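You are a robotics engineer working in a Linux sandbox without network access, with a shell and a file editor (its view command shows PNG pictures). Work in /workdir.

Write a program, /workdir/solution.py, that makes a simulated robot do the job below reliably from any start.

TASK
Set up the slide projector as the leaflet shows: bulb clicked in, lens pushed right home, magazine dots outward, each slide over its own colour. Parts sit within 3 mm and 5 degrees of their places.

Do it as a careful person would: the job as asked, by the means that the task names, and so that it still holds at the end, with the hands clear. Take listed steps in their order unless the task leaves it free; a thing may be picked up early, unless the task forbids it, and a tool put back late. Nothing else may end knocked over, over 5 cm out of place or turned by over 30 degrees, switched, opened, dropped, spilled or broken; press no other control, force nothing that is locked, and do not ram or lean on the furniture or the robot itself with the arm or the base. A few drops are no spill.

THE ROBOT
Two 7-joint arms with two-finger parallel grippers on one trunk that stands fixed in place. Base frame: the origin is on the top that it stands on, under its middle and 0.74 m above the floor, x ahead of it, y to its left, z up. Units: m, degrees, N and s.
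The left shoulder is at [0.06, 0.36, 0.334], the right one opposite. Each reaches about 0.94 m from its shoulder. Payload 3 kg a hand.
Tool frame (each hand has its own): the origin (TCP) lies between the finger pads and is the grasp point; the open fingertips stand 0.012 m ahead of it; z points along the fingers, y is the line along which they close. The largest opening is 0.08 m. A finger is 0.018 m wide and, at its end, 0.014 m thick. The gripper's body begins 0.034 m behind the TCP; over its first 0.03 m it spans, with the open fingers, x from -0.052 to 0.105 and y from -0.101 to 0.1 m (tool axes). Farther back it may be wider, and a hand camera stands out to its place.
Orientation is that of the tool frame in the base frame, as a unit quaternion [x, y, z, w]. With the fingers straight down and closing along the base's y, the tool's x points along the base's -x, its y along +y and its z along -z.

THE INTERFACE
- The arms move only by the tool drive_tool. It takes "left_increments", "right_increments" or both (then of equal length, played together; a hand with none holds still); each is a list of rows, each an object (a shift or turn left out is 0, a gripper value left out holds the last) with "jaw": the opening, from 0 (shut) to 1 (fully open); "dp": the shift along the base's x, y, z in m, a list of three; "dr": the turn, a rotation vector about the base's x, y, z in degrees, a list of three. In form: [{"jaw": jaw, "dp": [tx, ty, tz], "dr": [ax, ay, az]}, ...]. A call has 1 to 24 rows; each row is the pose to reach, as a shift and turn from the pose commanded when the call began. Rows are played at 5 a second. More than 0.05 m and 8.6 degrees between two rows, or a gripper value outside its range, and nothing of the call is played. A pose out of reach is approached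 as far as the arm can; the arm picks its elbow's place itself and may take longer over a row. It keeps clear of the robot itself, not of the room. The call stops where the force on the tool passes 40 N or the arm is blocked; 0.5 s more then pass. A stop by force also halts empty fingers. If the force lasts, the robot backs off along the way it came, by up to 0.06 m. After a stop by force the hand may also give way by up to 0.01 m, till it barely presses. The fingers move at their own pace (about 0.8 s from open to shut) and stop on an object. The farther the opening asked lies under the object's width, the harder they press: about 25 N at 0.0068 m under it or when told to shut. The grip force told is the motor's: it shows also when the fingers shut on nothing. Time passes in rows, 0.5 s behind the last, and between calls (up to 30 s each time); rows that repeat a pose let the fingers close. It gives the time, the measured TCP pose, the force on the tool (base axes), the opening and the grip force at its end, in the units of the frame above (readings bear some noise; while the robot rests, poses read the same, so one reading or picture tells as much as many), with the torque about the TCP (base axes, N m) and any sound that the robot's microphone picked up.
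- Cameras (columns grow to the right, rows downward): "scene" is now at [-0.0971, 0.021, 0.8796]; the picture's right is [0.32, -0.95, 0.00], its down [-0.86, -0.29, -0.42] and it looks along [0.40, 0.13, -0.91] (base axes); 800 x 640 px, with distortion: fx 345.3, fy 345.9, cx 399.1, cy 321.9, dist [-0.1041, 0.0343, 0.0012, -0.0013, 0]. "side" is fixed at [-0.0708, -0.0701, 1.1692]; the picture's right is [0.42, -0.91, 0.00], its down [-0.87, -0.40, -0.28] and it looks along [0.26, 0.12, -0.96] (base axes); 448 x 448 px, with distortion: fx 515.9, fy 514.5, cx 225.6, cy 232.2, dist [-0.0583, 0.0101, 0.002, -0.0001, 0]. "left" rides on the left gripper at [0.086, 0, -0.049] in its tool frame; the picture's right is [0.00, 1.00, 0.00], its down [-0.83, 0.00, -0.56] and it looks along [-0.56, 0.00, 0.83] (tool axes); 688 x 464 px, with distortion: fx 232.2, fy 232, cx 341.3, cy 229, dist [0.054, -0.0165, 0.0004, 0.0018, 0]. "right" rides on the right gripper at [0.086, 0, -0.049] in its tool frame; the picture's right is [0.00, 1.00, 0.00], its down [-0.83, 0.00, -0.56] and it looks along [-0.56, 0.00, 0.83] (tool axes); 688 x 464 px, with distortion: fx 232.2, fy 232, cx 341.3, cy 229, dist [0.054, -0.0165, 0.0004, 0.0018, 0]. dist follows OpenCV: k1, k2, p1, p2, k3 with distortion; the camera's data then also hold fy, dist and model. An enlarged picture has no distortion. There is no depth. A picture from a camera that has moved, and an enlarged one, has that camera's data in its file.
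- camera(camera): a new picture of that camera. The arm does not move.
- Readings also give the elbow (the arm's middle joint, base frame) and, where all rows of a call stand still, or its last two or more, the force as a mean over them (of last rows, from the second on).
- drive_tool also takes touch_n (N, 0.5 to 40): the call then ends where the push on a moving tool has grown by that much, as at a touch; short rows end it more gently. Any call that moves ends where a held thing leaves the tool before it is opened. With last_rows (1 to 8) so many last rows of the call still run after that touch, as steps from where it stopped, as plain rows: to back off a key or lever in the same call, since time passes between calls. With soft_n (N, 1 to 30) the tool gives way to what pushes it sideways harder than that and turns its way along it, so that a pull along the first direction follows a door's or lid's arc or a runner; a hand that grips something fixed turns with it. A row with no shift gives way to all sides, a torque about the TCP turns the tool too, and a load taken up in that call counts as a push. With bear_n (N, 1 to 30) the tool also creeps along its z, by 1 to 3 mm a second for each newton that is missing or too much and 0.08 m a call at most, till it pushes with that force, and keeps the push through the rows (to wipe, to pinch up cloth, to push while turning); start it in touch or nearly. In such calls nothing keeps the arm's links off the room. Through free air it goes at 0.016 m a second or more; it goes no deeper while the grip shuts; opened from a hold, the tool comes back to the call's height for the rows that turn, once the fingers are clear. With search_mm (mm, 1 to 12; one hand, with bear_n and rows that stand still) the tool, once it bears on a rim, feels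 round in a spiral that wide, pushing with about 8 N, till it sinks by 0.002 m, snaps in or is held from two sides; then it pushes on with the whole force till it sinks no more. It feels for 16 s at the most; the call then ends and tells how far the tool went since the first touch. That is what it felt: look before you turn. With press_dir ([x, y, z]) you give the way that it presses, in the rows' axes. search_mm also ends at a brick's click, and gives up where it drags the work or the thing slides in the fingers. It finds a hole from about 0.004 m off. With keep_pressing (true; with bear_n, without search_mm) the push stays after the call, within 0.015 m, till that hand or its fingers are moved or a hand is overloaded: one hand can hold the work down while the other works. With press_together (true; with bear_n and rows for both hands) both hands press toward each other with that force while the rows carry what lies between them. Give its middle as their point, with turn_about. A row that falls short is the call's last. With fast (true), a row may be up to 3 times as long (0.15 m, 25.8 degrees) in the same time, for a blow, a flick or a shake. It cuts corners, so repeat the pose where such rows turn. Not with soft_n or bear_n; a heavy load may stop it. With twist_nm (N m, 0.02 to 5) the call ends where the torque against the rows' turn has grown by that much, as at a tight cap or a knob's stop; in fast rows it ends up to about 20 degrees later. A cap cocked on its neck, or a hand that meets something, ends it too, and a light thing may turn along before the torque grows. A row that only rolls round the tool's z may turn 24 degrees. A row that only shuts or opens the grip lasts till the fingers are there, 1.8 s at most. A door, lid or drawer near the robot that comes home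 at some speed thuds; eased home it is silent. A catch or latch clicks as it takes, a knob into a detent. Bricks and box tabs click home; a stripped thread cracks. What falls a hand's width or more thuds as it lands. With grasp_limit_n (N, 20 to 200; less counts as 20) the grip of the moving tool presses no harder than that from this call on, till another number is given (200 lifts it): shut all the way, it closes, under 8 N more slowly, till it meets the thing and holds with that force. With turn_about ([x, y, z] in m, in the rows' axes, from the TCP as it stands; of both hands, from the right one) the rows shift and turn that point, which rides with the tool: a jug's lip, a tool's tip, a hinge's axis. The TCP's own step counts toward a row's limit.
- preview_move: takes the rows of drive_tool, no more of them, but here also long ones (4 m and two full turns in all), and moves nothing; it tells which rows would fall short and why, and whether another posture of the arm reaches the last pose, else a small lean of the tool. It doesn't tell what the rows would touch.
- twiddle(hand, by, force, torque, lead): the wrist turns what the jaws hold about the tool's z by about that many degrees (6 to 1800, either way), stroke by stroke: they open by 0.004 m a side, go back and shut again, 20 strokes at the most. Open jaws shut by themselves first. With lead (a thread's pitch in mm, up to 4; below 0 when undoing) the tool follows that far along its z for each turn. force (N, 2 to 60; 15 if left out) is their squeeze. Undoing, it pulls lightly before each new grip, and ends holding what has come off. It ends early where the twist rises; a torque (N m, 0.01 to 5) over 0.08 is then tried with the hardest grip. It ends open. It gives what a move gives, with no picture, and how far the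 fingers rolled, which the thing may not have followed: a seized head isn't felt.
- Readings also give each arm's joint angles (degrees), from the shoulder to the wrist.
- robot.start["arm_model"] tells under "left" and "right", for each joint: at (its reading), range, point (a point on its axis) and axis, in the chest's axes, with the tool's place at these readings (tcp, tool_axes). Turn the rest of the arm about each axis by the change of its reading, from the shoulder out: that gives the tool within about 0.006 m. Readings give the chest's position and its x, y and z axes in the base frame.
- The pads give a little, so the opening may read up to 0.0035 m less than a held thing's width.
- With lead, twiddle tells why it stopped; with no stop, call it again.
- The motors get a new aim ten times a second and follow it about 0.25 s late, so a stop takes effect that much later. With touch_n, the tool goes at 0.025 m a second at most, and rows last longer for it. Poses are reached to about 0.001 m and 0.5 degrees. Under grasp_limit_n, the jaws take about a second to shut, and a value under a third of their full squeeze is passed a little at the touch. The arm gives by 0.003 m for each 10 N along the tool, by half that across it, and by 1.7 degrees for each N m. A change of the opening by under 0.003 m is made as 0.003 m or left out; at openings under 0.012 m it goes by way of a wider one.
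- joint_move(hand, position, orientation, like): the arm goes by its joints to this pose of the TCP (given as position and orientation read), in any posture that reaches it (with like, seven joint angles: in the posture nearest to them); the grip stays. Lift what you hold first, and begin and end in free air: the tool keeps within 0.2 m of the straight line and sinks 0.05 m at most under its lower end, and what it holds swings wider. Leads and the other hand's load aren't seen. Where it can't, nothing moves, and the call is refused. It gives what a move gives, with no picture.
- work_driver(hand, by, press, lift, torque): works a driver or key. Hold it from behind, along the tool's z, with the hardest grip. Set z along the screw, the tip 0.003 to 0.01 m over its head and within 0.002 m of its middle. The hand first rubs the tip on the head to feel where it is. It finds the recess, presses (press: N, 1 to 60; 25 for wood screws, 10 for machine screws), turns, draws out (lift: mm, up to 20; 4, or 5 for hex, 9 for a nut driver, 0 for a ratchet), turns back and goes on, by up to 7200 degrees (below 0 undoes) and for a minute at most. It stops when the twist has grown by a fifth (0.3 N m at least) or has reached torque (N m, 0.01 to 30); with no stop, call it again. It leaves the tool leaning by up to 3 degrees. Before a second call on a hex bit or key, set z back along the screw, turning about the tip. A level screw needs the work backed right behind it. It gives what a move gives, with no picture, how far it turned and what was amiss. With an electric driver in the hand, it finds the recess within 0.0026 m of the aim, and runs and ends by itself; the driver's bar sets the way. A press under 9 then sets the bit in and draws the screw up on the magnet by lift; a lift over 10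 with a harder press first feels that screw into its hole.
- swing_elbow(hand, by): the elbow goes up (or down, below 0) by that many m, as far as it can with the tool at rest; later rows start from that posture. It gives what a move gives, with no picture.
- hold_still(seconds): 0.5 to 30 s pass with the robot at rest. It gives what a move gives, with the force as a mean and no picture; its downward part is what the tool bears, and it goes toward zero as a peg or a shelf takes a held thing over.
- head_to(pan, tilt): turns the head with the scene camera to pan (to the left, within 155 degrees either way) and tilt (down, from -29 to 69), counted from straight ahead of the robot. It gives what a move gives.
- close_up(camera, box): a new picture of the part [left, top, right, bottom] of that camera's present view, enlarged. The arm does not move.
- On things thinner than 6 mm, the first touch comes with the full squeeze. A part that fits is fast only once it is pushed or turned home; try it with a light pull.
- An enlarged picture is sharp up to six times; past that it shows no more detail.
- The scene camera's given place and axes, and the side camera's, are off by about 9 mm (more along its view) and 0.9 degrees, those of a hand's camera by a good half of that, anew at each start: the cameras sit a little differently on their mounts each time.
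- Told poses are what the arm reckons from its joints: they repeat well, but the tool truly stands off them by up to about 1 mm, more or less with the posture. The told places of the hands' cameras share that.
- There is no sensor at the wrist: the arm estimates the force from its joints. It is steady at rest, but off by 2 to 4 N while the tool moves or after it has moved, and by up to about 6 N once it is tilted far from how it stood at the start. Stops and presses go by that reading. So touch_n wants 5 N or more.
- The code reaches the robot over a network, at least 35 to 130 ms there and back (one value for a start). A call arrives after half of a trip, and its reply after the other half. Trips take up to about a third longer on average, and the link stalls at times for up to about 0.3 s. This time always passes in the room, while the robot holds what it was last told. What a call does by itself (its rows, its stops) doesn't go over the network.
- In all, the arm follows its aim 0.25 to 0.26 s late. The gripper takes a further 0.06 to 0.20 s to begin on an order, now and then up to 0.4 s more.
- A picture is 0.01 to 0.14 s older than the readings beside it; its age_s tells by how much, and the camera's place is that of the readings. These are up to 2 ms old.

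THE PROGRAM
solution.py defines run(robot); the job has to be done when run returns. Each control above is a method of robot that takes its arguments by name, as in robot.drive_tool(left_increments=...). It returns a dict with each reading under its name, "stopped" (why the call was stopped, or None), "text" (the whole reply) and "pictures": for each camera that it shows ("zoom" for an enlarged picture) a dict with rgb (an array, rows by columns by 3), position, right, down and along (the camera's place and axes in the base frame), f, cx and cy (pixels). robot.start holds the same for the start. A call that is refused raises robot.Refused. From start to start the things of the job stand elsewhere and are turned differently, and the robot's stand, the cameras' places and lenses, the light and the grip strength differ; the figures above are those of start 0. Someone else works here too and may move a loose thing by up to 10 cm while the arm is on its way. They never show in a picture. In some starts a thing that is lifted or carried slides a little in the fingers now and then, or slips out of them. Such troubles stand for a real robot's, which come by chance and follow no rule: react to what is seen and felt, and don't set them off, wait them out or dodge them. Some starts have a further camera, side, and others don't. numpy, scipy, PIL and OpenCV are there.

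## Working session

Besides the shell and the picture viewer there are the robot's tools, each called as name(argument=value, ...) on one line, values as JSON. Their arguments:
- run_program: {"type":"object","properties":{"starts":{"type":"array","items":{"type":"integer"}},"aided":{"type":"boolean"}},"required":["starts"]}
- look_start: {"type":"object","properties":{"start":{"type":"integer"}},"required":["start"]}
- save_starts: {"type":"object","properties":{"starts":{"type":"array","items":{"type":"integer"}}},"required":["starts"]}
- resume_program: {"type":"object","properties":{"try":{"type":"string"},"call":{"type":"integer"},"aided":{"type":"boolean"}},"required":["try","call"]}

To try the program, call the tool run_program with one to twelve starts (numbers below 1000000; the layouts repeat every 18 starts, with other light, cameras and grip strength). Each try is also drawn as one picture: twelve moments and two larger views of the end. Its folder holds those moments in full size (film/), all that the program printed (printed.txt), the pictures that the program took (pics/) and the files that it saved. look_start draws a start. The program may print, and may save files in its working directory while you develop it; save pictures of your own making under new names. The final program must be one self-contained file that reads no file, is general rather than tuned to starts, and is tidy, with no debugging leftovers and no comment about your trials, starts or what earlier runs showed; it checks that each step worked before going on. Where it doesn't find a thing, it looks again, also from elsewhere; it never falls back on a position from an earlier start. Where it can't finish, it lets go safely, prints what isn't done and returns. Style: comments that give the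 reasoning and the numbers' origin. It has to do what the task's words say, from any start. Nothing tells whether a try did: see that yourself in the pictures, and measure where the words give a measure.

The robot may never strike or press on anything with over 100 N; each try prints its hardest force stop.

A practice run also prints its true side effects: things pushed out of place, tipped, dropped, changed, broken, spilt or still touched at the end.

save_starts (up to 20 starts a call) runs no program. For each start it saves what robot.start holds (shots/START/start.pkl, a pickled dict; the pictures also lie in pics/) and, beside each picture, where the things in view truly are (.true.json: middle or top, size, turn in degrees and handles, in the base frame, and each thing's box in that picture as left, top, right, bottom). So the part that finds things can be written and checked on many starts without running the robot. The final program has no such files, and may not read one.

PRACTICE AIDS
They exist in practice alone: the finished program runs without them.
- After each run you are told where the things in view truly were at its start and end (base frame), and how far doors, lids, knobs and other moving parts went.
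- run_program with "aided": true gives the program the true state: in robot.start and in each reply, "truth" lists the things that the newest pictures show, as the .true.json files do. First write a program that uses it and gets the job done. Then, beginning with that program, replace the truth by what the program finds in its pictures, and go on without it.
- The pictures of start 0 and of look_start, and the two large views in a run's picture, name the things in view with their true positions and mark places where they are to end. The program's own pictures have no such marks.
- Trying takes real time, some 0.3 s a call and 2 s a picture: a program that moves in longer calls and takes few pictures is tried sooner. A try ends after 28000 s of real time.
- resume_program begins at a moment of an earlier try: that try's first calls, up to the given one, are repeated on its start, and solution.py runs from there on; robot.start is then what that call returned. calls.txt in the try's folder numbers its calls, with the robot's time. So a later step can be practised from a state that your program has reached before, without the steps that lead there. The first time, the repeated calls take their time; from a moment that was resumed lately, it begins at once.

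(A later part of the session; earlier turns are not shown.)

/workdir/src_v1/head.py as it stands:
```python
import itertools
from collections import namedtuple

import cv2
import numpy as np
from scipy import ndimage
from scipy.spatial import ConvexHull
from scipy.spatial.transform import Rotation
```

run_program(starts=[200,205,207,208,209,210,211,212,213], aided=true)

```text
start 200: the program ran to its end; ended at 823 s after 518 calls; force stops 0; side effects: none; picture: runs/042_start200/film.png
truly, at the start (base frame, m): slide projector middle [0.271, 0.219, 0.059], turned -100.0 degrees; condenser lens middle [0.188, 0.45, 0.03], turned -85.0 degrees; heat filter middle [0.193, 0.406, 0.03], turned -85.0 degrees; lamp house cover middle [0.405, 0.547, 0.048], turned 1.0 degrees; projection lens middle [0.458, 0.084, 0.023], turned 111.0 degrees; slide magazine middle [0.506, -0.188, 0.014], turned 43.0 degrees; red slide middle [0.167, -0.084, 0.029], turned -103.0 degrees; white slide middle [0.192, 0.021, 0.029], turned -103.0 degrees; blue slide middle [0.159, -0.119, 0.029], turned -103.0 degrees; yellow slide middle [0.184, -0.014, 0.029], turned -103.0 degrees; green slide middle [0.175, -0.049, 0.029], turned -103.0 degrees; projector bulb middle [0.107, 0.464, 0.014], turned -14.0 degrees; leaflet middle [0.648, 0.183, 0.133], turned -90.0 degrees; lens cradle middle [0.425, -0.025, 0.008], turned -90.0 degrees; lamp block middle [0.26, 0.545, 0.01], turned -90.0 degrees; glass rack middle [0.191, 0.428, 0.01], turned -85.0 degrees
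truly, at the end (base frame, m): slide projector middle [0.271, 0.219, 0.059], turned -100.0 degrees; condenser lens middle [0.322, 0.264, 0.084], turned -100.0 degrees; heat filter middle [0.315, 0.229, 0.084], turned -101.0 degrees; lamp house cover middle [0.321, 0.267, 0.098], turned -100.0 degrees; projection lens middle [0.299, 0.137, 0.083], turned -101.0 degrees; slide magazine middle [0.218, 0.229, 0.064], turned -99.0 degrees; red slide middle [0.224, 0.272, 0.079], turned -99.0 degrees; white slide middle [0.221, 0.251, 0.079], turned -99.0 degrees; blue slide middle [0.218, 0.228, 0.079], turned -99.0 degrees; yellow slide middle [0.214, 0.207, 0.079], turned -99.0 degrees; green slide middle [0.211, 0.185, 0.079], turned -100.0 degrees; projector bulb middle [0.329, 0.303, 0.088], turned 119.0 degrees; lamp block middle [0.26, 0.545, 0.01], turned -90.0 degrees; glass rack middle [0.191, 0.428, 0.01], turned -85.0 degrees
Setback: the right arm didn't get there: row 8 (row 8: joint 6 at its end (1 is at the shoulder); short by 0.004 m and 1.0 degrees).
The projector is set up.

start 205: the program ran to its end; ended at 676 s after 440 calls; force stops 0; side effects: none; picture: runs/042_start205/film.png
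truly, at the start (base frame, m): slide projector middle [0.233, 0.094, 0.059], turned -25.0 degrees; condenser lens middle [0.298, 0.364, 0.03], turned -112.0 degrees; heat filter middle [0.281, 0.323, 0.03], turned -112.0 degrees; lamp house cover middle [0.445, 0.424, 0.048], turned -27.0 degrees; projection lens middle [0.328, -0.139, 0.03], turned -113.0 degrees; slide magazine middle [0.326, -0.308, 0.014], turned -147.0 degrees; red slide middle [0.177, -0.232, 0.029], turned -77.0 degrees; white slide middle [0.152, -0.126, 0.029], turned -77.0 degrees; blue slide middle [0.185, -0.267, 0.029], turned -77.0 degrees; yellow slide middle [0.161, -0.161, 0.029], turned -77.0 degrees; green slide middle [0.169, -0.197, 0.029], turned -77.0 degrees; projector bulb middle [0.035, 0.508, 0.014], turned -17.0 degrees; leaflet middle [0.531, 0.091, 0.133], turned -96.0 degrees; lens cradle middle [0.326, -0.143, 0.008], turned -113.0 degrees; glass rack middle [0.29, 0.344, 0.01], turned -112.0 degrees
truly, at the end (base frame, m): slide projector middle [0.233, 0.094, 0.059], turned -25.0 degrees; condenser lens middle [0.201, 0.155, 0.084], turned -25.0 degrees; heat filter middle [0.234, 0.14, 0.084], turned -25.0 degrees; lamp house cover middle [0.2, 0.155, 0.098], turned -25.0 degrees; projection lens middle [0.319, 0.1, 0.083], turned -25.0 degrees; slide magazine middle [0.211, 0.044, 0.064], turned -25.0 degrees; red slide middle [0.171, 0.063, 0.079], turned 155.0 degrees; white slide middle [0.191, 0.053, 0.079], turned -25.0 degrees; blue slide middle [0.211, 0.045, 0.079], turned -25.0 degrees; yellow slide middle [0.23, 0.035, 0.079], turned -25.0 degrees; green slide middle [0.251, 0.026, 0.079], turned -25.0 degrees
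Setback: the left arm would come too near the robot.
The projector is set up.

start 207: the program ran to its end; ended at 946 s after 598 calls; force stops 0; side effects: none; picture: runs/042_start207/film.png
truly, at the start (base frame, m): slide projector middle [0.354, 0.034, 0.059], turned -167.0 degrees; condenser lens middle [0.222, 0.239, 0.03], turned -92.0 degrees; heat filter middle [0.221, 0.195, 0.03], turned -92.0 degrees; lamp house cover middle [0.38, 0.278, 0.048], turned 59.0 degrees; projection lens middle [0.447, -0.154, 0.03], turned -93.0 degrees; slide magazine middle [0.476, -0.282, 0.014], turned 84.0 degrees; red slide middle [0.218, -0.3, 0.029], turned -54.0 degrees; white slide middle [0.154, -0.213, 0.029], turned -54.0 degrees; blue slide middle [0.24, -0.329, 0.029], turned -54.0 degrees; yellow slide middle [0.176, -0.242, 0.029], turned -54.0 degrees; green slide middle [0.197, -0.271, 0.029], turned -54.0 degrees; projector bulb middle [0.139, 0.213, 0.014], turned -74.0 degrees; leaflet middle [0.632, 0.007, 0.133], turned -91.0 degrees; lens cradle middle [0.446, -0.158, 0.008], turned -93.0 degrees; slide rack middle [0.197, -0.271, 0.009], turned -54.0 degrees; glass rack middle [0.221, 0.217, 0.01], turned -92.0 degrees
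truly, at the end (base frame, m): slide projector middle [0.354, 0.034, 0.059], turned -167.0 degrees; condenser lens middle [0.417, 0.005, 0.084], turned -167.0 degrees; heat filter middle [0.382, -0.003, 0.084], turned -167.0 degrees; lamp house cover middle [0.417, 0.005, 0.098], turned 13.0 degrees; projection lens middle [0.291, -0.024, 0.083], turned -167.0 degrees; slide magazine middle [0.343, 0.086, 0.064], turned -167.0 degrees; red slide middle [0.385, 0.096, 0.079], turned -167.0 degrees; white slide middle [0.365, 0.091, 0.079], turned -167.0 degrees; blue slide middle [0.343, 0.086, 0.079], turned -168.0 degrees; yellow slide middle [0.321, 0.08, 0.079], turned -167.0 degrees; green slide middle [0.3, 0.077, 0.079], turned 13.0 degrees; projector bulb middle [0.454, 0.014, 0.088], turned 46.0 degrees
Setback: the right arm would come too near the robot.
Setback: the left arm would come too near the robot.
Setback: the left arm would come too near the robot.
Setback: the red slide seems to have slipped.
Setback: the green slide seems to have slipped.
Setback: the green slide has slipped out.
The projector is set up.

start 208: the program ran to its end; ended at 1390 s after 884 calls; force stops 0; side effects: none; picture: runs/042_start208/film.png
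truly, at the start (base frame, m): slide projector middle [0.293, 0.167, 0.059], turned -100.0 degrees; condenser lens middle [0.197, 0.397, 0.03], turned -98.0 degrees; heat filter middle [0.191, 0.353, 0.03], turned -98.0 degrees; lamp house cover middle [0.388, 0.451, 0.048], turned -168.0 degrees; projection lens middle [0.472, 0.02, 0.023], turned -10.0 degrees; slide magazine middle [0.546, -0.215, 0.014], turned 114.0 degrees; red slide middle [0.28, -0.171, 0.029], turned -104.0 degrees; white slide middle [0.307, -0.066, 0.029], turned -104.0 degrees; blue slide middle [0.272, -0.206, 0.029], turned -104.0 degrees; yellow slide middle [0.298, -0.101, 0.029], turned -104.0 degrees; green slide middle [0.289, -0.136, 0.029], turned -104.0 degrees; projector bulb middle [0.325, 0.581, 0.014], turned -95.0 degrees; leaflet middle [0.628, 0.206, 0.133], turned -90.0 degrees; lamp block middle [0.26, 0.495, 0.01], turned -90.0 degrees; glass rack middle [0.194, 0.375, 0.01], turned -98.0 degrees
truly, at the end (base frame, m): slide projector middle [0.293, 0.167, 0.059], turned -100.0 degrees; condenser lens middle [0.343, 0.213, 0.084], turned -99.0 degrees; heat filter middle [0.337, 0.177, 0.084], turned -100.0 degrees; lamp house cover middle [0.342, 0.214, 0.098], turned 81.0 degrees; projection lens middle [0.321, 0.086, 0.083], turned -100.0 degrees; slide magazine middle [0.239, 0.176, 0.064], turned -100.0 degrees; red slide middle [0.246, 0.22, 0.079], turned -100.0 degrees; white slide middle [0.243, 0.198, 0.079], turned -100.0 degrees; blue slide middle [0.238, 0.176, 0.079], turned 80.0 degrees; yellow slide middle [0.235, 0.154, 0.079], turned -100.0 degrees; green slide middle [0.232, 0.133, 0.079], turned -100.0 degrees; projector bulb middle [0.349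, 0.251, 0.088], turned 57.0 degrees; lamp block middle [0.26, 0.495, 0.01], turned -90.0 degrees
Setback: the heat filter seems to have slipped.
Setback: the fingers missed the lens.
Setback: the fingers missed the lens.
Setback: the fingers missed the lens.
Setback: the fingers missed the lens.
Setback: the fingers missed the lens.
Setback: the fingers missed the lens.
Setback: the fingers missed the lens.
Setback: the fingers missed the lens.
Setback: the fingers missed the lens.
Setback: the fingers missed the lens.
Setback: the fingers missed the lens.
Setback: the red slide seems to have slipped.
Setback: the white slide seems to have slipped.
Setback: the green slide seems to have slipped.
Setback: the blue slide seems to have slipped.
The projector is set up.

start 209: the program ran to its end; ended at 808 s after 533 calls; force stops 0; side effects: none; picture: runs/042_start209/film.png
truly, at the start (base frame, m): slide projector middle [0.317, 0.22, 0.059], turned -101.0 degrees; condenser lens middle [0.226, 0.459, 0.03], turned -74.0 degrees; heat filter middle [0.238, 0.416, 0.03], turned -74.0 degrees; lamp house cover middle [0.395, 0.544, 0.048], turned 174.0 degrees; projection lens middle [0.426, 0.017, 0.03], turned -84.0 degrees; slide magazine middle [0.585, -0.105, 0.014], turned 45.0 degrees; red slide middle [0.309, -0.129, 0.029], turned -78.0 degrees; white slide middle [0.287, -0.024, 0.029], turned -78.0 degrees; blue slide middle [0.317, -0.165, 0.029], turned -78.0 degrees; yellow slide middle [0.295, -0.059, 0.029], turned -78.0 degrees; green slide middle [0.302, -0.094, 0.029], turned -78.0 degrees; projector bulb middle [0.143, 0.566, 0.014], turned 111.0 degrees; leaflet middle [0.576, 0.247, 0.133], turned -89.0 degrees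; lens cradle middle [0.426, 0.013, 0.008], turned -84.0 degrees; glass rack middle [0.232, 0.438, 0.01], turned -74.0 degrees; lamp block middle [0.209, 0.559, 0.01], turned -104.0 degrees
truly, at the end (base frame, m): slide projector middle [0.317, 0.22, 0.059], turned -101.0 degrees; condenser lens middle [0.369, 0.265, 0.084], turned -101.0 degrees; heat filter middle [0.362, 0.23, 0.084], turned -101.0 degrees; lamp house cover middle [0.369, 0.266, 0.098], turned 79.0 degrees; projection lens middle [0.344, 0.139, 0.083], turned -101.0 degrees; slide magazine middle [0.264, 0.232, 0.064], turned -101.0 degrees; red slide middle [0.273, 0.275, 0.079], turned -101.0 degrees; white slide middle [0.268, 0.254, 0.079], turned -101.0 degrees; blue slide middle [0.264, 0.232, 0.079], turned -101.0 degrees; yellow slide middle [0.259, 0.21, 0.079], turned -101.0 degrees; green slide middle [0.255, 0.189, 0.079], turned -101.0 degrees; projector bulb middle [0.376, 0.303, 0.088], turned 116.0 degrees; lamp block middle [0.209, 0.559, 0.01], turned -104.0 degrees; glass rack middle [0.232, 0.438, 0.01], turned -74.0 degrees
Setback: the bulb seems to have slipped.
Setback: the left hand doesn't see the heat filter.
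The projector is set up.

start 210: the program ran to its end; ended at 729 s after 491 calls; force stops 0; side effects: none; picture: runs/042_start210/film.png
truly, at the start (base frame, m): slide projector middle [0.265, 0.019, 0.059], turned -179.0 degrees; condenser lens middle [0.275, 0.215, 0.03], turned -92.0 degrees; heat filter middle [0.273, 0.171, 0.03], turned -92.0 degrees; lamp house cover middle [0.372, 0.291, 0.048], turned 87.0 degrees; projection lens middle [0.439, -0.03, 0.023], turned 105.0 degrees; slide magazine middle [0.49, -0.379, 0.014], turned 20.0 degrees; red slide middle [0.226, -0.292, 0.029], turned -108.0 degrees; white slide middle [0.259, -0.189, 0.029], turned -108.0 degrees; blue slide middle [0.215, -0.327, 0.029], turned -108.0 degrees; yellow slide middle [0.248, -0.224, 0.029], turned -108.0 degrees; green slide middle [0.237, -0.258, 0.029], turned -108.0 degrees; projector bulb middle [0.168, 0.221, 0.014], turned 112.0 degrees; lens cradle middle [0.425, -0.225, 0.008], turned -90.0 degrees; leaflet middle [0.645, -0.029, 0.133], turned -93.0 degrees; slide rack middle [0.237, -0.258, 0.009], turned -108.0 degrees
truly, at the end (base frame, m): slide projector middle [0.265, 0.019, 0.059], turned -179.0 degrees; condenser lens middle [0.319, -0.022, 0.084], turned -179.0 degrees; heat filter middle [0.284, -0.023, 0.084], turned -178.0 degrees; lamp house cover middle [0.32, -0.022, 0.098], turned 2.0 degrees; projection lens middle [0.191, -0.025, 0.083], turned -179.0 degrees; slide magazine middle [0.263, 0.073, 0.064], turned -178.0 degrees; red slide middle [0.307, 0.074, 0.079], turned -178.0 degrees; white slide middle [0.285, 0.073, 0.079], turned -178.0 degrees; blue slide middle [0.263, 0.073, 0.079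], turned -178.0 degrees; yellow slide middle [0.241, 0.073, 0.079], turned -178.0 degrees; green slide middle [0.219, 0.072, 0.079], turned -178.0 degrees; projector bulb middle [0.359, -0.021, 0.088], turned 67.0 degrees
Setback: the red slide seems to have slipped.
The projector is set up.

start 211: the program ran to its end; ended at 677 s after 433 calls; force stops 0; side effects: none; picture: runs/042_start211/film.png
truly, at the start (base frame, m): slide projector middle [0.258, -0.123, 0.059], turned 89.0 degrees; condenser lens middle [0.246, 0.115, 0.03], turned -109.0 degrees; heat filter middle [0.232, 0.074, 0.03], turned -109.0 degrees; lamp house cover middle [0.4, 0.178, 0.048], turned -105.0 degrees; projection lens middle [0.424, -0.145, 0.023], turned -112.0 degrees; slide magazine middle [0.487, -0.519, 0.014], turned -129.0 degrees; red slide middle [0.338, -0.412, 0.029], turned -67.0 degrees; white slide middle [0.296, -0.312, 0.029], turned -67.0 degrees; blue slide middle [0.352, -0.445, 0.029], turned -67.0 degrees; yellow slide middle [0.31, -0.346, 0.029], turned -67.0 degrees; green slide middle [0.324, -0.379, 0.029], turned -67.0 degrees; projector bulb middle [0.062, 0.238, 0.014], turned 115.0 degrees; leaflet middle [0.638, -0.074, 0.133], turned -85.0 degrees; slide rack middle [0.324, -0.379, 0.009], turned -67.0 degrees; glass rack middle [0.239, 0.095, 0.01], turned -109.0 degrees; lens cradle middle [0.425, -0.325, 0.008], turned -90.0 degrees
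truly, at the end (base frame, m): slide projector middle [0.258, -0.123, 0.059], turned 89.0 degrees; condenser lens middle [0.214, -0.176, 0.084], turned 88.0 degrees; heat filter middle [0.216, -0.14, 0.084], turned 89.0 degrees; lamp house cover middle [0.214, -0.178, 0.098], turned -92.0 degrees; projection lens middle [0.217, -0.047, 0.083], turned 89.0 degrees; slide magazine middle [0.313, -0.125, 0.064], turned 89.0 degrees; red slide middle [0.311, -0.169, 0.079], turned -91.0 degrees; white slide middle [0.312, -0.147, 0.079], turned 88.0 degrees; blue slide middle [0.313, -0.124, 0.079], turned -91.0 degrees; yellow slide middle [0.313, -0.103, 0.079], turned 88.0 degrees; green slide middle [0.313, -0.081, 0.079], turned 88.0 degrees; projector bulb middle [0.214, -0.215, 0.088], turned -36.0 degrees; slide rack middle [0.323, -0.378, 0.009], turned -67.0 degrees
The projector is set up.

start 212: the program ran to its end; ended at 756 s after 488 calls; force stops 0; side effects: none; picture: runs/042_start212/film.png
truly, at the start (base frame, m): slide projector middle [0.287, 0.065, 0.059], turned 178.0 degrees; condenser lens middle [0.228, 0.265, 0.03], turned -81.0 degrees; heat filter middle [0.235, 0.221, 0.03], turned -81.0 degrees; lamp house cover middle [0.401, 0.257, 0.048], turned 100.0 degrees; projection lens middle [0.415, -0.106, 0.023], turned 92.0 degrees; slide magazine middle [0.448, -0.285, 0.014], turned 93.0 degrees; red slide middle [0.168, -0.253, 0.029], turned -112.0 degrees; white slide middle [0.208, -0.152, 0.029], turned -112.0 degrees; blue slide middle [0.154, -0.286, 0.029], turned -112.0 degrees; yellow slide middle [0.194, -0.186, 0.029], turned -112.0 degrees; green slide middle [0.181, -0.219, 0.029], turned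 -112.0 degrees; projector bulb middle [0.079, 0.241, 0.014], turned 179.0 degrees; leaflet middle [0.582, 0.014, 0.133], turned -93.0 degrees; glass rack middle [0.231, 0.243, 0.01], turned -81.0 degrees
truly, at the end (base frame, m): slide projector middle [0.287, 0.065, 0.059], turned 178.0 degrees; condenser lens middle [0.34, 0.021, 0.084], turned 178.0 degrees; heat filter middle [0.304, 0.022, 0.084], turned 178.0 degrees; lamp house cover middle [0.341, 0.021, 0.098], turned -2.0 degrees; projection lens middle [0.211, 0.025, 0.083], turned 178.0 degrees; slide magazine middle [0.29, 0.119, 0.064], turned 178.0 degrees; red slide middle [0.334, 0.116, 0.079], turned 178.0 degrees; white slide middle [0.312, 0.117, 0.079], turned 178.0 degrees; blue slide middle [0.291, 0.118, 0.079], turned 177.0 degrees; yellow slide middle [0.268, 0.12, 0.079], turned 178.0 degrees; green slide middle [0.247, 0.121, 0.079], turned 178.0 degrees; projector bulb middle [0.379, 0.019, 0.088], turned 89.0 degrees
The projector is set up.

start 213: the program ran to its end; ended at 761 s after 483 calls; force stops 0; side effects: none; picture: runs/042_start213/film.png
truly, at the start (base frame, m): slide projector middle [0.304, 0.12, 0.059], turned 100.0 degrees; condenser lens middle [0.333, 0.358, 0.03], turned -101.0 degrees; heat filter middle [0.325, 0.315, 0.03], turned -101.0 degrees; lamp house cover middle [0.425, 0.495, 0.048], turned -123.0 degrees; projection lens middle [0.392, -0.072, 0.023], turned 179.0 degrees; slide magazine middle [0.536, -0.259, 0.014], turned 98.0 degrees; red slide middle [0.236, -0.162, 0.029], turned -125.0 degrees; white slide middle [0.298, -0.074, 0.029], turned -125.0 degrees; blue slide middle [0.215, -0.192, 0.029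], turned -125.0 degrees; yellow slide middle [0.277, -0.103, 0.029], turned -125.0 degrees; green slide middle [0.256, -0.133, 0.029], turned -125.0 degrees; leaflet middle [0.615, 0.089, 0.133], turned -96.0 degrees; lens cradle middle [0.425, -0.125, 0.008], turned -90.0 degrees; glass rack middle [0.329, 0.337, 0.01], turned -101.0 degrees; lamp block middle [0.26, 0.445, 0.01], turned -90.0 degrees; slide rack middle [0.256, -0.133, 0.009], turned -125.0 degrees
truly, at the end (base frame, m): slide projector middle [0.304, 0.12, 0.059], turned 100.0 degrees; condenser lens middle [0.271, 0.06, 0.084], turned 100.0 degrees; heat filter middle [0.266, 0.095, 0.084], turned 100.0 degrees; lamp house cover middle [0.271, 0.059, 0.098], turned 100.0 degrees; projection lens middle [0.249, 0.187, 0.083], turned 100.0 degrees; slide magazine middle [0.358, 0.13, 0.064], turned 100.0 degrees; red slide middle [0.366, 0.087, 0.079], turned 99.0 degrees; white slide middle [0.362, 0.108, 0.079], turned 100.0 degrees; blue slide middle [0.358, 0.131, 0.079], turned 100.0 degrees; yellow slide middle [0.354, 0.152, 0.079], turned 100.0 degrees; green slide middle [0.351, 0.174, 0.079], turned 100.0 degrees; lamp block middle [0.26, 0.445, 0.01], turned -90.0 degrees
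The projector is set up.
```

```bash
cd /workdir && cat src/head.py src/job.py
```

```text
import itertools
import re
from collections import namedtuple

import cv2
import numpy as np
from scipy import ndimage
from scipy.spatial import ConvexHull
from scipy.spatial.transform import Rotation

CHANCE = np.random.default_rng(0)  # for searches that are to go another way when they are repeated




# ---------------------------------------------------------------- doing the job
TOUCH = 8  # N; twice the error of the force reading, and half of what shoves the projector along the table
CLICK = (22, 32)  # N; the bulb's socket takes it at some 15, and no push fit needs over 30
DOTS = np.array([[PITCH * (k - 2), -29.3, 17.5] for k in range(5)]) / 1000  # their middles, in the magazine's frame


class Job(Scout):
    allotted = False  # whether the dots of the magazine in its tray have been read

    def move(self, hand, poses, step=0.02, **options):
        trouble = self.rig.glide(hand, poses, step, **options)
        if trouble:
            raise Setback(f"the {hand} hand didn't get there: {trouble}")

    def withdraw(self, hand):
        """Draw the open fingers straight back, slowly at first; where the arm can't follow that, lift them off."""
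        rig, tool = self.rig, self.rig.tool(hand)
        rig.glide(hand, [tool @ shift(z=-back) for back in (0.003, 0.008, 0.015, 0.025, HOVER)])
        if apart(rig.tool(hand), tool)[0] < CLEAR - 0.01:
            rig.glide(hand, [shift(z=up) @ rig.tool(hand) for up in (0.005, 0.015, CLEAR)], 0.01, touch_n=TOUCH)

    def grasp(self, hand, part, T, grip, visit):
        """From the visit's first pose, close the fingers on the part, which was seen at T."""
        rig = self.rig
        hold, opening = visit.choice
        tool = T @ hold
        try:
            self.move(hand, [tool @ shift(z=-0.06)])
            if isinstance(part, Plate) and abs(hold[0, 2]) > 0.9:
                # Beside a plate that lies flat, the fingertips feel for the ground and stay just clear of it.
                self.move(hand, [tool @ shift(z=-0.004)], 0.005, touch_n=TOUCH)
                if rig.glide(hand, [tool @ shift(z=0.008)], 0.0007, touch_n=TOUCH):
                    hold = hold @ shift(z=(inv(tool) @ rig.tool(hand))[2, 3] - 0.0005)
            if rig.glide(hand, [T @ hold], 0.005, touch_n=TOUCH):
                self.snags.append(T @ hold)
                raise Setback(f"something is in the way of the fingers at the {part.name}")
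            rig.jaws(hand, 0)
            if not self.fills(hand, grip):
                rig.jaws(hand, opening)
                raise Setback(f"the fingers missed the {part.name}")
        except Setback:
            rig.glide(hand, [tool @ shift(z=-HOVER)], 0.01)
            part.sure = False
            raise
        self.failures.pop()
        part.holder, part.T, part.grip, part.fast, part.alarms = hand, inv(hold), grip, False, 0

    def fills(self, hand, grip):
        """Whether the opening fits this grip. The pads give by up to 3.5 mm; on a slide, by one."""
        return max(grip.width - 0.004, 0.001) < self.rig.width(hand) < grip.width + 0.002

    def pick(self, part, aside=False):
        rig = self.rig
        self.empty_hands()
        for _ in range(6):
            _, hand, grip, visit = self.plan_pick(part, aside=aside)
            if hand is None:
                self.clear_way(part)
                continue
            self.park(OTHER[hand])
            self.visit(hand, visit, visit.choice[1])
            before = self.where(part)
            self.find(hand, part)
            distance, angle = apart(before, self.where(part))
            if distance < 0.006 and angle < 5 and self.has_room(hand, part, *visit.choice):
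                break
            self.failures.pop()
        else:
            raise Setback(f"no hand gets at the {part.name}")
        # A part that is in its seat, or on the way in, comes out the way it went in.
        home, mouth = self.where(part.home), np.array(part.entry[-1]) / 1000
        offset = (inv(home) @ self.where(part) - part.seat)[:3, 3]
        inside = np.linalg.norm(np.cross(offset, unit(mouth))) < 0.008 and 0 < (mouth - offset) @ unit(mouth) < 0.08
        out = home[:3, :3] @ unit(mouth) * ((mouth - offset) @ unit(mouth)) if inside else 0.006 * Z
        self.grasp(hand, part, self.where(part), grip, visit)
        part.sure = part.level or not isinstance(part, Plate)  # an edge-on look tells enough only of a plate that stood level
        self.move(hand, [shift(*way) @ rig.tool(hand) for way in (0.002 * unit(out), out, out + 0.054 * Z)], 0.01)

    def empty_hands(self):
        for hand in OTHER:
            for part in self.load(hand):
                self.set_down(part)

    def has_room(self, hand, part, hold, opening):
        """Whether the way to this hold is still free, once the things close to it have been measured too."""
        tool = self.where(part) @ hold
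        boxes, halves = stacked(hand_boxes(opening))
        boxes = np.array(sampled([tool @ shift(z=-HOVER), tool]))[:, None] @ boxes

        def gap(other):
            return box_gap(boxes, halves, *stacked(placed(self.where(other), other.boxes))).min()

        others = [other for other in self.known() if other is not part and other.holder not in OTHER]
        for other in others:
            if other.holder is None and not other.sure and gap(other) < 0.012:
                self.refine(hand, other)
        return all(gap(other) > 0 for other in others)

    def clear_way(self, part):
        """Where a neighbour leaves no room to take a part, set that neighbour aside; its turn comes later anyway."""
        others = [other for other in self.steps if other is not part and other.holder is None and not isinstance(other, Plate)]
        for other in sorted(others, key=lambda other: apart(other.T, self.where(part))[0])[:2]:
            if self.plan_pick(part, [other])[1] and self.plan_pick(other, aside=True)[1]:
                self.pick(other, aside=True)
                self.check_hold(other)
                return self.set_down(other)
        raise Setback(f"no hand has room to take the {part.name}")

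    def check_hold(self, part):
        """See how the part lies in the fingers. It can slide between the pads, and swing about their line."""
        hand = part.holder
        self.rig.rest()
        if self.rig.width(hand) < 0.001:
            self.lose(part)
            raise Setback(f"the {part.name} has slipped out")
        if part.edge_on():
            return
        tool, T = self.rig.tool(hand), self.where(part)
        sighting = self.measure(self.picture(hand, part, 0.008), part, [0.002, 0.0003, 0.002, 1, 3, 1], 0.005, tool)
        if part.blindness(inv(part.T)):
            aside = np.cross(sighting.T[:3, 3] - T[:3, 3], unit(T[:3, 3] - apply(tool, HAND_EYE)))
            part.sure &= shows(part, sighting) and np.linalg.norm(aside) < 0.0015
            return
        if sighting.found < part.least + 0.12:
            pads = tool @ shift(z=PAD)
            swings = [pads @ turn("y", angle) @ inv(pads) @ T for angle in (0, 12, -12, 25, -25, 40, -40, 55, -55, 75, -75)]
            wider = self.climb(self.picture(hand, part, 0.025), part, swings, [0.005, 0.0005, 0.005, 2, 8, 2], 0.01, 0.00025,
                               lambda sighting: sighting.found * min(sighting.share, 0.6), 15, pads)[1]
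            sighting = wider if wider.found > 1.5 * sighting.found else sighting  # among so many poses, chance does more
        if not shows(part, sighting):
            part.grip = part.grip._replace(cost=np.inf)
            raise Setback(f"the {part.name} has slipped")
        distance, angle = apart(sighting.T, T)
        if distance > 0.0012 or angle > 1.7:  # less than that is the fit's own scatter
            self.note(part, sighting.T, hand)
        part.sure = not part.blindness(inv(part.T))

    def end_shows(self, plate):
        """Whether a plate that stands edge-on to the hand's camera ends where it should."""
        shot, T = self.picture(plate.holder, plate, 0.008), self.where(plate)
        tips = apply(T, SIGNS * plate.boxes[0][1] * [0, 1, 1])
        tip = tips[np.argmin(shot.project(tips)[:, 1])]
        beyond = unit(np.cross(shot.pose[:3, 0], tip - shot.eye))
        along = np.arange(-0.005, 0.004, 0.0002)
        shown = shot.sample(shot.channels, shot.project(tip + along[:, None] * beyond))
        # The end is the first sharp step in colour. It measures 0.2 at least, and the edge of a shadow under 0.1.
        steps = np.linalg.norm((shown[4:] - shown[:-4]) * [0.4, 1, 1], axis=1)
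        ended = steps > np.clip(0.55 * steps.max(), 0.1, 0.2)
        if not shot.sees(tip[None], self.screens(tip, plate))[0] or not (ended.any() or plate.level):
            return True
        end = along[2 + np.argmax(ended) + np.argmax(steps[np.argmax(ended):][:5])]
        # Its corner is rounded by 0.2 mm; what the other hand has measured may be off by a further millimetre.
        return abs(end + 0.0002) < (0.0013 if plate.level else 0.0021)

    def show_side(self, part):
        """Where a part stands edge-on or end-on to its holder's camera, only the other one sees how it lies."""
        hand, side = part.holder, np.sign(FOOT[part.holder][1])
        # The fingers point toward the other arm or ahead, one above the other.
        ways = [(dip / 25, [shift(x, side * 0.05, 0.22) @ turn("z", -side * heading) @ turn("y", 90 + dip) @ turn("z", roll)], None)
                for x in (0.32, 0.42) for heading in (0, 45, 90) for dip in (10, 25, 40) for roll in (90, -90)]
        visit = self.best_visit(self.space(hand), ways, self.hull(hand))
        if visit.poses is None:
            raise Setback(f"the {part.name} can't be held up")
        self.park(OTHER[hand])
        self.visit(hand, visit)
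        T, pads = self.where(part), self.rig.tool(hand) @ shift(z=PAD)
        viewer = self.view(corners(placed(T, part.boxes)), np.sign(pads[2, 1]) * pads[:3, 1], 0.18, part)
        swings = [pads @ turn("y", angle) @ inv(pads) @ T for angle in (0, 15, -15, 30, -30)]
        sighting = self.climb(self.picture(viewer, part, 0.02), part, swings, [0.005, 0.001, 0.005, 1, 8, 1], 0.012, 0.00025,
                              lambda sighting: sighting.found * min(sighting.share, 0.8), 10, pads)[1]
        if sighting.share < 0.5 or not shows(part, sighting):
            raise Setback(f"the {viewer} hand doesn't see the {part.name}")
        self.failures.pop()
        self.note(part, sighting.T, hand)
        part.sure = True

    def set_down(self, part):
        rig, hand = self.rig, part.holder
        visit = self.plan_rest(part)
        if visit.poses is None:
            raise Setback(f"there is no room to set the {part.name} down")
        self.park(OTHER[hand])
        self.visit(hand, visit)
        low = visit.poses[-1]
        if not rig.glide(hand, [shift(z=0.008) @ low], 0.004, touch_n=TOUCH):
            rig.glide(hand, [shift(z=-0.026) @ low], 0.0015, touch_n=TOUCH)
        self.failures.pop()
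        rig.jaws(hand, rig.width(hand) + 0.012)
        self.note(part, visit.choice, None)
        part.level = part.sure = False
        self.withdraw(hand)
        self.find(hand, part)

    def hand_over(self, part, grip, give, take):
        rig, giver, taker = self.rig, part.holder, OTHER[part.holder]
        self.park(taker)
        self.visit(giver, give)
        self.check_hold(part)
        self.visit(taker, take, take.choice[1])
        sighting = self.measure(self.picture(taker, part, 0.005), part, [0.0015] * 3 + [1.5] * 3, 0.005)
        if not shows(part, sighting):
            raise Setback(f"the {taker} hand doesn't see the {part.name}")
        width = part.grip.width
        self.grasp(taker, part, sighting.T, grip, take)
        self.failures.pop()
        rig.jaws(giver, width + 0.008)
        self.withdraw(giver)

    def check_home(self, hand, part, near):
        """Measure the part's home anew, as a whole or near the seat, which is what the hand has to hit."""
        home = part.home
        around = placed(pose(part.seat[:3, 3]), [box(-70, 70, -70, 70, -35, 10)]) if near else home.boxes
        shot = self.rig.shot(hand, corners(placed(self.where(home), around)))
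        spread, reach = ([0.001, 0.001, 0.0005, 0.1, 0.1, 0.2], 0.003) if near else ([0.003, 0.003, 0.0007, 0.1, 0.1, 1], 0.007)
        sighting = self.measure(shot, home, spread, reach, seeds=range(3))
        if sighting.share > 0.1 and sighting.found > home.least:
            self.note(home, sighting.T, home.holder)
        elif sighting.share > 0.1 and not near:
            home.sure = False
            raise Setback(f"the {home.name} isn't where it was")

    def push_home(self, hand, part, landing, feel):
        """From the mouth of its seat, ease the part in until it touches. Gives whether that was at the end."""
        rig = self.rig
        *_, near, seated = self.entry_poses(part, landing, part.T)
        way, depth = unit(seated[:3, 3] - near[:3, 3]), apart(seated, near)[0]

        def short():
            return (seated[:3, 3] - rig.tool(hand)[:3, 3]) @ way

        def astray():
            return np.linalg.norm(np.cross(seated[:3, 3] - rig.tool(hand)[:3, 3], way))

        def push(distance, step, force):
            return rig.glide(hand, [shift(*way * distance) @ rig.tool(hand)], step, touch_n=force)

        rig.sounds.clear()
        if not rig.glide(hand, [near, near, shift(*way * -0.004) @ seated], 0.003, touch_n=TOUCH):
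            push(0.012, 0.001, TOUCH)
        if feel and short() > part.slack and rig.width(hand) > 0.001:
            rig.do("drive_tool", **{hand + "_increments": [{"dp": [0, 0, 0]}] * 2}, bear_n=TOUCH, search_mm=4, press_dir=way.tolist())
            if short() < depth - 0.008 and astray() < 0.005:
                push(short() + 0.008, 0.001, TOUCH)
        for force in CLICK if part.name == "bulb" and short() < 0.009 and astray() < 0.005 else ():  # its base is 11 mm long
            if "snap" not in rig.sounds:
                push(0.014, 0.001, force)
        if astray() < 0.005 and ("snap" in rig.sounds if part.name == "bulb" else short() < part.slack):
            return True
        rig.glide(hand, [shift(*way * (short() - depth)) @ rig.tool(hand)], 0.005)
        return False

    def put_in(self, part, visit):
        rig, hand, landing = self.rig, part.holder, visit.choice
        self.park(OTHER[hand])
        self.visit(hand, visit)
        self.check_hold(part)
        self.check_home(hand, part, False)
        way = self.entry_poses(part, landing, part.T)[:-1]
        self.move(hand, way, 0.005, touch_n=TOUCH)
        edge_on = part.edge_on()
        try:
            for feel in (False, True):
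                self.check_hold(part)
                # After the other hand has looked twice, the touch may decide.
                if not part.sure or edge_on and part.alarms < 2 and not self.end_shows(part):
                    part.alarms += 1
                    raise Setback(f"the {part.name} seems to have slipped")
                self.check_home(hand, part, True)
                if self.push_home(hand, part, landing, feel):
                    break
            else:
                raise Setback(f"the {part.name} doesn't go in")
        except Setback:
            rig.glide(hand, way[::-1], 0.01)
            raise
        self.failures.pop()
        rig.jaws(hand, part.grip.width + part.play)
        part.holder, part.T = part.home, part.seat @ turn("z", round(yaw_of(landing)))
        part.fast, part.level, part.sure = True, False, False
        self.withdraw(hand)
        self.check_home(hand, part, True)
        if edge_on:
            self.inspect(part)
        else:
            sighting = self.measure(self.picture(hand, part, 0.006), part, [0.002] * 3 + [2] * 3, 0.006)
            if not shows(part, sighting):
                raise Setback(f"the {part.name} doesn't show in its place")
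            self.note(part, sighting.T, part.home)
        if not self.sits_home(part):
            raise Setback(f"the {part.name} isn't right home")

    def sits_home(self, part):
        """Whether a part, as just measured, is in its seat; then it counts as put in.

        The seat holds a part true, so the bounds only allow for the measuring. The bulb has to have clicked.
        """
        seen = inv(self.where(part.home)) @ self.where(part)
        seat = min((part.seat @ turn("z", round(yaw_of(landing))) for _, landing in part.landings), key=lambda T: apart(T, seen)[1])
        distance, angle = apart(seat, seen)
        part.sure = distance < 0.0035 and angle < 8 and (part.fast or part.name != "bulb")
        if part.sure:
            part.holder, part.T, part.level = part.home, seat, True
        return part.sure

    def read_dots(self, magazine):
        """The colours along the side of the magazine that is taken for its front, or None if it is bare."""
        T = self.where(magazine)
        hand = self.view(apply(T, DOTS), -T[:3, 1], 0.2, magazine)
        self.find(hand, magazine)
        shot = self.picture(hand, magazine, 0.03)
        dots = shot.project(apply(self.where(magazine), DOTS[:, None] + 0.003 * SIGNS * [1, 0, 1]))
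        # Shade dims and tints all the dots alike, so only their differences count.
        shown = shot.sample(Colours(shot).channels, dots).mean(1)
        shown -= shown.mean(0)
        if shown[:, 1].std() < 0.25:  # in warmth the dots scatter by 0.8, a bare side by 0.02
            return None
        return max(itertools.permutations(COLOURS), key=lambda order: (shown * [PAINTS[colour][:3] for colour in order]).sum())

    def face_dots(self, magazine):
        """The magazine's two sides differ only by the dots; look until they have been seen."""
        for _ in range(2):
            try:
                if self.read_dots(magazine):
                    return
            except Setback:
                if magazine.T is None:
                    raise
            magazine.T = magazine.T @ HALF_TURN

    def install(self, part):
        """Take a part and put it in, with changes of grip if need be."""
        if not part.home.sure:
            self.inspect(part.home)
        if part.holder not in OTHER and not (part.sure or part.level and part.holder is None):
            self.inspect(part)
            if self.sits_home(part):
                return
        if part.name == "magazine" and part.holder is None:
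            self.face_dots(part)
        for changes in range(6):
            if part.holder not in OTHER:
                self.pick(part)
            self.check_hold(part)
            if not part.sure:
                self.show_side(part)
            visit = self.seat_visit(part.holder, part, part.T, part.grip.width) if part.seats_with(part.grip) else NOWHERE
            bearable = visit.cost - 3 * changes  # each change of grip makes the next one less welcome
            if bearable > (HANDOVER_COST + 3 if isinstance(part, Plate) else RELAY_COST):
                cost, *meeting = self.plan_handover(part) if isinstance(part, Plate) else [np.inf]
                if cost + HANDOVER_COST < bearable:
                    self.hand_over(part, *meeting)
                    continue
                if visit.poses is None or not isinstance(part, Plate):
                    self.set_down(part)
                    continue
            return self.put_in(part, visit)
        raise Setback(f"no hand can put the {part.name} in")

    def allot_slots(self, magazine):
        """Read the dots of the magazine in its tray; each slide belongs over its own colour."""
        order = self.read_dots(magazine)
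        if order is None:
            magazine.T, magazine.sure = magazine.T @ HALF_TURN, False
            raise Setback("the magazine's dots don't face outward")
        for dot, colour in zip(DOTS, order):
            self.kit[colour + " slide"].seat[0, 3] = dot[0]
        self.allotted = True

    def recover(self):
        """See what the hands still hold, and where everything else is."""
        rig = self.rig
        rig.rest()
        for hand in OTHER:
            for part in self.load(hand):
                part.level = part.sure = False
                if rig.width(hand) < 0.001:
                    self.lose(part)
        self.survey()
        if any(part.holder in OTHER and part.grip.cost == np.inf for part in self.steps):
            self.empty_hands()

    def todo(self):
        return [part for part in self.steps if not (part.holder is part.home and part.sure)]

    def next_part(self):
        """The leaflet leaves the slides' order free, so one that is easy to get at goes first."""
        todo = self.todo()
        if todo[0].home.name != "magazine":
            return todo[0]
        for part in todo:
            if part.holder is not None:
                return part
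        costs = []
        for part in todo:
            costs.append(self.plan_pick(part)[0])
            if costs[-1] < 10:
                break
        return todo[int(np.argmin(costs))]

    def prepare(self):
        """Get the arms out of the head's view, over whatever may stand there, and align the hands' cameras."""
        self.unseen = [box(420, 800, -500, 500, 0, 268), box(50, 650, -700, 700, 0, 120)]
        self.park_both()
        for hand in OTHER:
            if not self.rig.calibrate(hand):
                raise Setback(f"the {hand} camera doesn't make out the fingers")
        self.rig.do("head_to", pan=0, tilt=66)

    def work(self):
        """Go on from whatever state things are in, until a last look from the head finds nothing amiss."""
        magazine = self.kit["magazine"]
        if self.table is None:
            self.prepare()
        for _ in range(3):
            self.recover()
            if not self.todo():
                return
            while self.todo():
                if magazine in self.todo():
                    self.allotted = False
                if self.todo()[0].home is magazine and not self.allotted:
                    self.allot_slots(magazine)
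                self.install(self.next_part())

    def run(self):
        """Give up only after a dozen setbacks with no step gained."""
        setbacks, least = 0, len(self.steps)
        while setbacks < 12:
            try:
                self.work()
                break
            except Setback as setback:
                print(f"Setback: {setback}.")
                setbacks = setbacks + 1 if len(self.todo()) >= least else 1
                least = min(least, len(self.todo()))
        for leave in (self.empty_hands, self.park_both):
            try:
                leave()
            except Setback as setback:
                print(f"Setback: {setback}.")
        left = ", ".join(part.name for part in self.todo())
        print(f"Not done: {left}." if left else "The projector is set up.")


def run(robot):
    Job(Rig(robot)).run()
```

```bash
cd /workdir && grep -n -i "lens\|Setback\|TRULY" runs/042_start208/log.txt | cut -c1-220 | head -90
```

```text
9:   survey -> leaflet [627 208  -1] d3; projector [289 168   0] d4; cover [383 449  -1] d6; magazine [ 544 -212    0] d3; lens [477  23   9] d15; red slide [ 278 -168   29] d4; blue slide [ 269 -203   29] d4; yellow sli
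50:Setback: the heat filter seems to have slipped.
54:   survey -> leaflet [627 208  -1]; projector [292 166   0] d1; cover [388 449   0] d2; magazine [ 544 -212    0] d3; lens [477  23   9] d15; red slide [ 278 -168   29] d4; blue slide [ 269 -203   29] d4; yellow slide
82:== install lens t 292 real 288
83:  inspect lens t 292 real 288
84:    f036_lens refine found 0.65 share 1.00 moved [-6.2 -2.1 13.8] [-0.1 -0.3 -0.2] vs truth [-0.8  0.9  0.1]
85:   plan_pick -> lens 6.17 left grip w46 c0.0 visit 2.2 [  9.  22.  25. 133.  16.  21.   7.]
86:      ! TRULY MOVED lens [-73.  29.   0.] between 301.6 303.3 joint_move
87:    f037_lens refine found 0.14 share 1.00 moved [-6.8  5.4 -1.6] [-0.3 -1.6  3. ] vs truth [ 65.3 -22.7  -1.5]
88:    f038_lens climb5 w0.120 found 0.87 share 0.75 moved [-0.7 11.5  0.5] [  0.3  -0.6 -11.3] vs truth [-0.1 -0.5  0.5]
89:    f039_lens climb12 w0.115 found 0.85 share 0.75 moved [-0.7 11.4  0.5] [ -0.5  -0.2 -11.2] vs truth [-0.  -0.7  0.5]
90:    f040_lens refine found 0.81 share 0.72 moved [ 0.1 -0.1 -0.1] [-0.6 -0.1  0.1] vs truth [ 0.  -0.6  0.5]
91:   plan_pick -> lens 17.2 right grip w72 c5.0 visit 1.2 [  30.   29.   16.  114.    5.   53. -140.]
92:    f041_lens refine found 0.77 share 1.00 moved [ 1.2 -0.3  0.5] [0.4 0.1 0.6] vs truth [ 1.3 -0.9  1. ]
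93:Setback: the fingers missed the lens.
97:   survey -> leaflet [627 208  -1]; projector [292 167   0] d1; magazine [ 544 -212    0] d3; lens [400  48  24] d2; red slide [ 278 -168   29] d4; blue slide [ 269 -203   29] d4; yellow slide [296 -98  29] d4; green 
98:== install lens t 345 real 335
99:  inspect lens t 345 real 335
100:    f042_lens refine found 0.76 share 1.00 moved [-1.6 -0.5  0.2] [-0.2 -0.1 -0.6] vs truth [-0.4 -0.4  1.2]
101:   plan_pick -> lens 16.7 right grip w72 c5.0 visit 0.7 [ 30.  32.  13. 111.  13.  59.  32.]
102:    f043_lens refine found 0.75 share 1.00 moved [-0.2  0.  -0.7] [ 0.1  0.  -0. ] vs truth [-0.5 -0.4  0.5]
103:Setback: the fingers missed the lens.
107:   survey -> leaflet [627 208  -1]; projector [292 167   0] d1; magazine [ 544 -212    0] d3; lens [398  48  23] d1; red slide [ 278 -168   29] d4; blue slide [ 269 -203   29] d4; yellow slide [296 -98  29] d4; green
108:== install lens t 376 real 365
109:  inspect lens t 376 real 365
110:    f044_lens refine found 0.76 share 1.00 moved [-0.  -0.   0.7] [-0.2 -0.  -0.6] vs truth [-0.5 -0.4  1.1]
111:   plan_pick -> lens 18.1 left grip w72 c5.0 visit 2.1 [ 53.  21. -17. 128.  28.  52.  16.]
112:    f045_lens refine found 0.78 share 1.00 moved [-0.2  0.3 -0.8] [ 0.2  0.  -0.1] vs truth [-0.8 -0.1  0.4]
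113:Setback: the fingers missed the lens.
117:   survey -> leaflet [627 208  -1]; projector [292 167   0] d1; magazine [ 544 -212    0] d3; lens [398  48  23] d1; red slide [ 278 -168   29] d4; blue slide [ 269 -203   29] d4; yellow slide [296 -98  29] d4; green
118:== install lens t 412 real 397
119:  inspect lens t 412 real 397
120:    f046_lens refine found 0.77 share 1.00 moved [ 0.3 -0.8  0.9] [-0.4 -0.1  0.1] vs truth [-0.5 -1.   1.2]
121:   plan_pick -> lens 18.6 left grip w72 c5.0 visit 2.6 [  25.   17.   14.  133.    3.   42. -141.]
122:    f047_lens refine found 0.72 share 1.00 moved [ 1.   0.6 -0.6] [0.7 0.1 0.2] vs truth [ 0.5 -0.3  0.6]
123:Setback: the fingers missed the lens.
127:   survey -> leaflet [627 208  -1]; projector [292 167   0] d1; magazine [ 544 -212    0] d3; lens [400  48  24] d1; red slide [ 278 -168   29] d4; blue slide [ 269 -203   29] d4; yellow slide [296 -98  29] d4; green
128:== install lens t 453 real 429
129:  inspect lens t 453 real 429
130:    f048_lens refine found 0.77 share 1.00 moved [-1.2 -0.3  0.2] [-0.4 -0.1 -0.5] vs truth [-0.7 -0.6  0.9]
131:   plan_pick -> lens 19.8 right grip w72 c5.0 visit 3.8 [ 39.  23.  10. 124.  -1.  41.  47.]
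132:    f049_lens refine found 0.78 share 0.90 moved [ 0.2  0.3 -0.8] [ 0.1  0.  -0.3] vs truth [-0.5 -0.3  0.1]
133:Setback: the fingers missed the lens.
137:   survey -> leaflet [627 208  -1]; projector [292 167   0] d1; magazine [ 544 -212    0] d3; lens [399  48  23] d1; red slide [ 278 -168   29] d4; blue slide [ 269 -203   29] d4; yellow slide [296 -98  29] d4; green
138:== install lens t 486 real 457
139:  inspect lens t 486 real 457
140:    f050_lens refine found 0.78 share 1.00 moved [ 0.1 -0.4  1. ] [-0.1 -0.  -0.8] vs truth [-0.4 -0.7  1.1]
141:   plan_pick -> lens 20.7 left grip w72 c5.0 visit 4.7 [  58.   31.  -26.  116.   32.   70. -169.]
142:    f051_lens refine found 0.75 share 1.00 moved [ 1.   0.3 -0.9] [ 0.4  0.1 -0.2] vs truth [ 0.5 -0.4  0.1]
144:Setback: the fingers missed the lens.
148:   survey -> leaflet [627 208  -1]; projector [292 167   0] d1; magazine [ 544 -212    0] d3; lens [400  48  23] d1; red slide [ 278 -168   29] d4; blue slide [ 269 -203   29] d4; yellow slide [296 -98  29] d4; green
149:== install lens t 532 real 489
150:  inspect lens t 532 real 489
151:    f053_lens refine found 0.76 share 1.00 moved [-0.3  0.1  0.9] [-0.4 -0.1  0. ] vs truth [ 0.2 -0.3  1.1]
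152:   plan_pick -> lens 20.5 left grip w72 c5.0 visit 4.5 [ 53.  29. -21. 117.  30.  68.  11.]
153:    f054_lens refine found 0.75 share 1.00 moved [-0.2  0.3 -0.8] [ 0.1  0.  -0.1] vs truth [0.1 0.  0.3]
154:Setback: the fingers missed the lens.
158:   survey -> leaflet [627 208  -1]; projector [292 167   0] d1; magazine [ 544 -212    0] d3; lens [399  48  23] d0; red slide [ 278 -168   29] d4; blue slide [ 269 -203   29] d4; yellow slide [296 -98  29] d4; green
159:== install lens t 570 real 519
160:  inspect lens t 570 real 519
161:    f055_lens refine found 0.77 share 1.00 moved [-0.9 -0.9  0.9] [-0.4 -0.1 -0.9] vs truth [-0.8 -0.9  1.2]
162:   plan_pick -> lens 20.4 right grip w72 c5.0 visit 4.4 [  25.   38.   19.  103.    8.   67. -140.]
163:    f056_lens refine found 0.77 share 1.00 moved [ 1.8  0.  -0.7] [0.6 0.1 0.9] vs truth [ 1.  -0.8  0.5]
165:Setback: the fingers missed the lens.
169:   survey -> leaflet [627 208  -1]; projector [292 167   0] d1; magazine [ 544 -212    0] d3; lens [400  47  23] d1; red slide [ 278 -168   29] d4; blue slide [ 269 -203   29] d4; yellow slide [296 -98  29] d4; green
170:== install lens t 609 real 547
171:  inspect lens t 609 real 547
172:    f058_lens refine found 0.72 share 1.00 moved [-2.   0.   0.3] [-1.  -0.2 -0.7] vs truth [-0.9  0.2  0.8]
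173:   plan_pick -> lens 21.5 right grip w72 c5.0 visit 5.5 [ 26.  37.  16. 103.  13.  67.  37.]
174:    f059_lens refine found 0.75 share 1.00 moved [ 0.1 -0.5 -0.4] [ 0.9  0.1 -0.4] vs truth [-0.9 -0.3  0.4]
175:Setback: the fingers missed the lens.
179:   survey -> leaflet [627 208  -1]; projector [292 167   0] d1; magazine [ 544 -212    0] d3; lens [398  47  23] d1; red slide [ 278 -168   29] d4; blue slide [ 269 -203   29] d4; yellow slide [296 -98  29] d4; green
180:== install lens t 654 real 584
181:  inspect lens t 654 real 584
182:    f060_lens refine found 0.77 share 1.00 moved [-0.7  0.   0.3] [-0.1 -0.  -1.6] vs truth [-0.6 -0.3  0.7]
183:   plan_pick -> lens 21.7 left grip w72 c5.0 visit 5.7 [ 55.  12. -10. 144. -10.  26.  52.]
184:    f061_lens refine found 0.67 share 0.73 moved [-0.7  0.2  0.1] [0.9 0.1 0.4] vs truth [-1.3 -0.   0.9]
185:Setback: the fingers missed the lens.
189:   survey -> leaflet [627 208  -1]; projector [292 167   0] d1; magazine [ 544 -212    0] d3; lens [397  47  24] d2; red slide [ 278 -168   29] d4; blue slide [ 269 -203   29] d4; yellow slide [296 -98  29] d4; green
190:== install lens t 694 real 616
191:  inspect lens t 694 real 616
192:    f062_lens refine found 0.78 share 1.00 moved [ 0.8 -0.   0.3] [-1.  -0.1 -0.5] vs truth [-0.5 -1.1  1.1]
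193:   plan_pick -> lens 22.2 right grip w72 c5.0 visit 6.2 [  31.   22.   17.  127.    3.   36. -133.]
194:    f063_lens refine found 0.76 share 1.00 moved [ 1.5 -0.2 -0.1] [-0.   0.   0.7] vs truth [ 1.  -1.2  1. ]
195:Setback: the fingers missed the lens.
199:    f064_lens climb5 w0.033 found 0.67 share 0.77 moved [-2.9  2.6 -6.6] [-7.   4.2 -0.4] vs truth [-0.1  1.9 -5.6]
200:    f065_lens climb12 w0.039 found 0.63 share 0.77 moved [-4.6 -4.4  0.9] [-5.  -9.9  0.5] vs truth [-4.6  1.6  1.9]
201:   survey -> leaflet [627 208  -1]; projector [292 167   0] d1; magazine [ 544 -212    0] d3; lens [397  52  16] d6; red slide [ 278 -168   29] d4; blue slide [ 269 -203   29] d4; yellow slide [296 -98  29] d4; green
202:== install lens t 732 real 656
203:  inspect lens t 732 real 656
```

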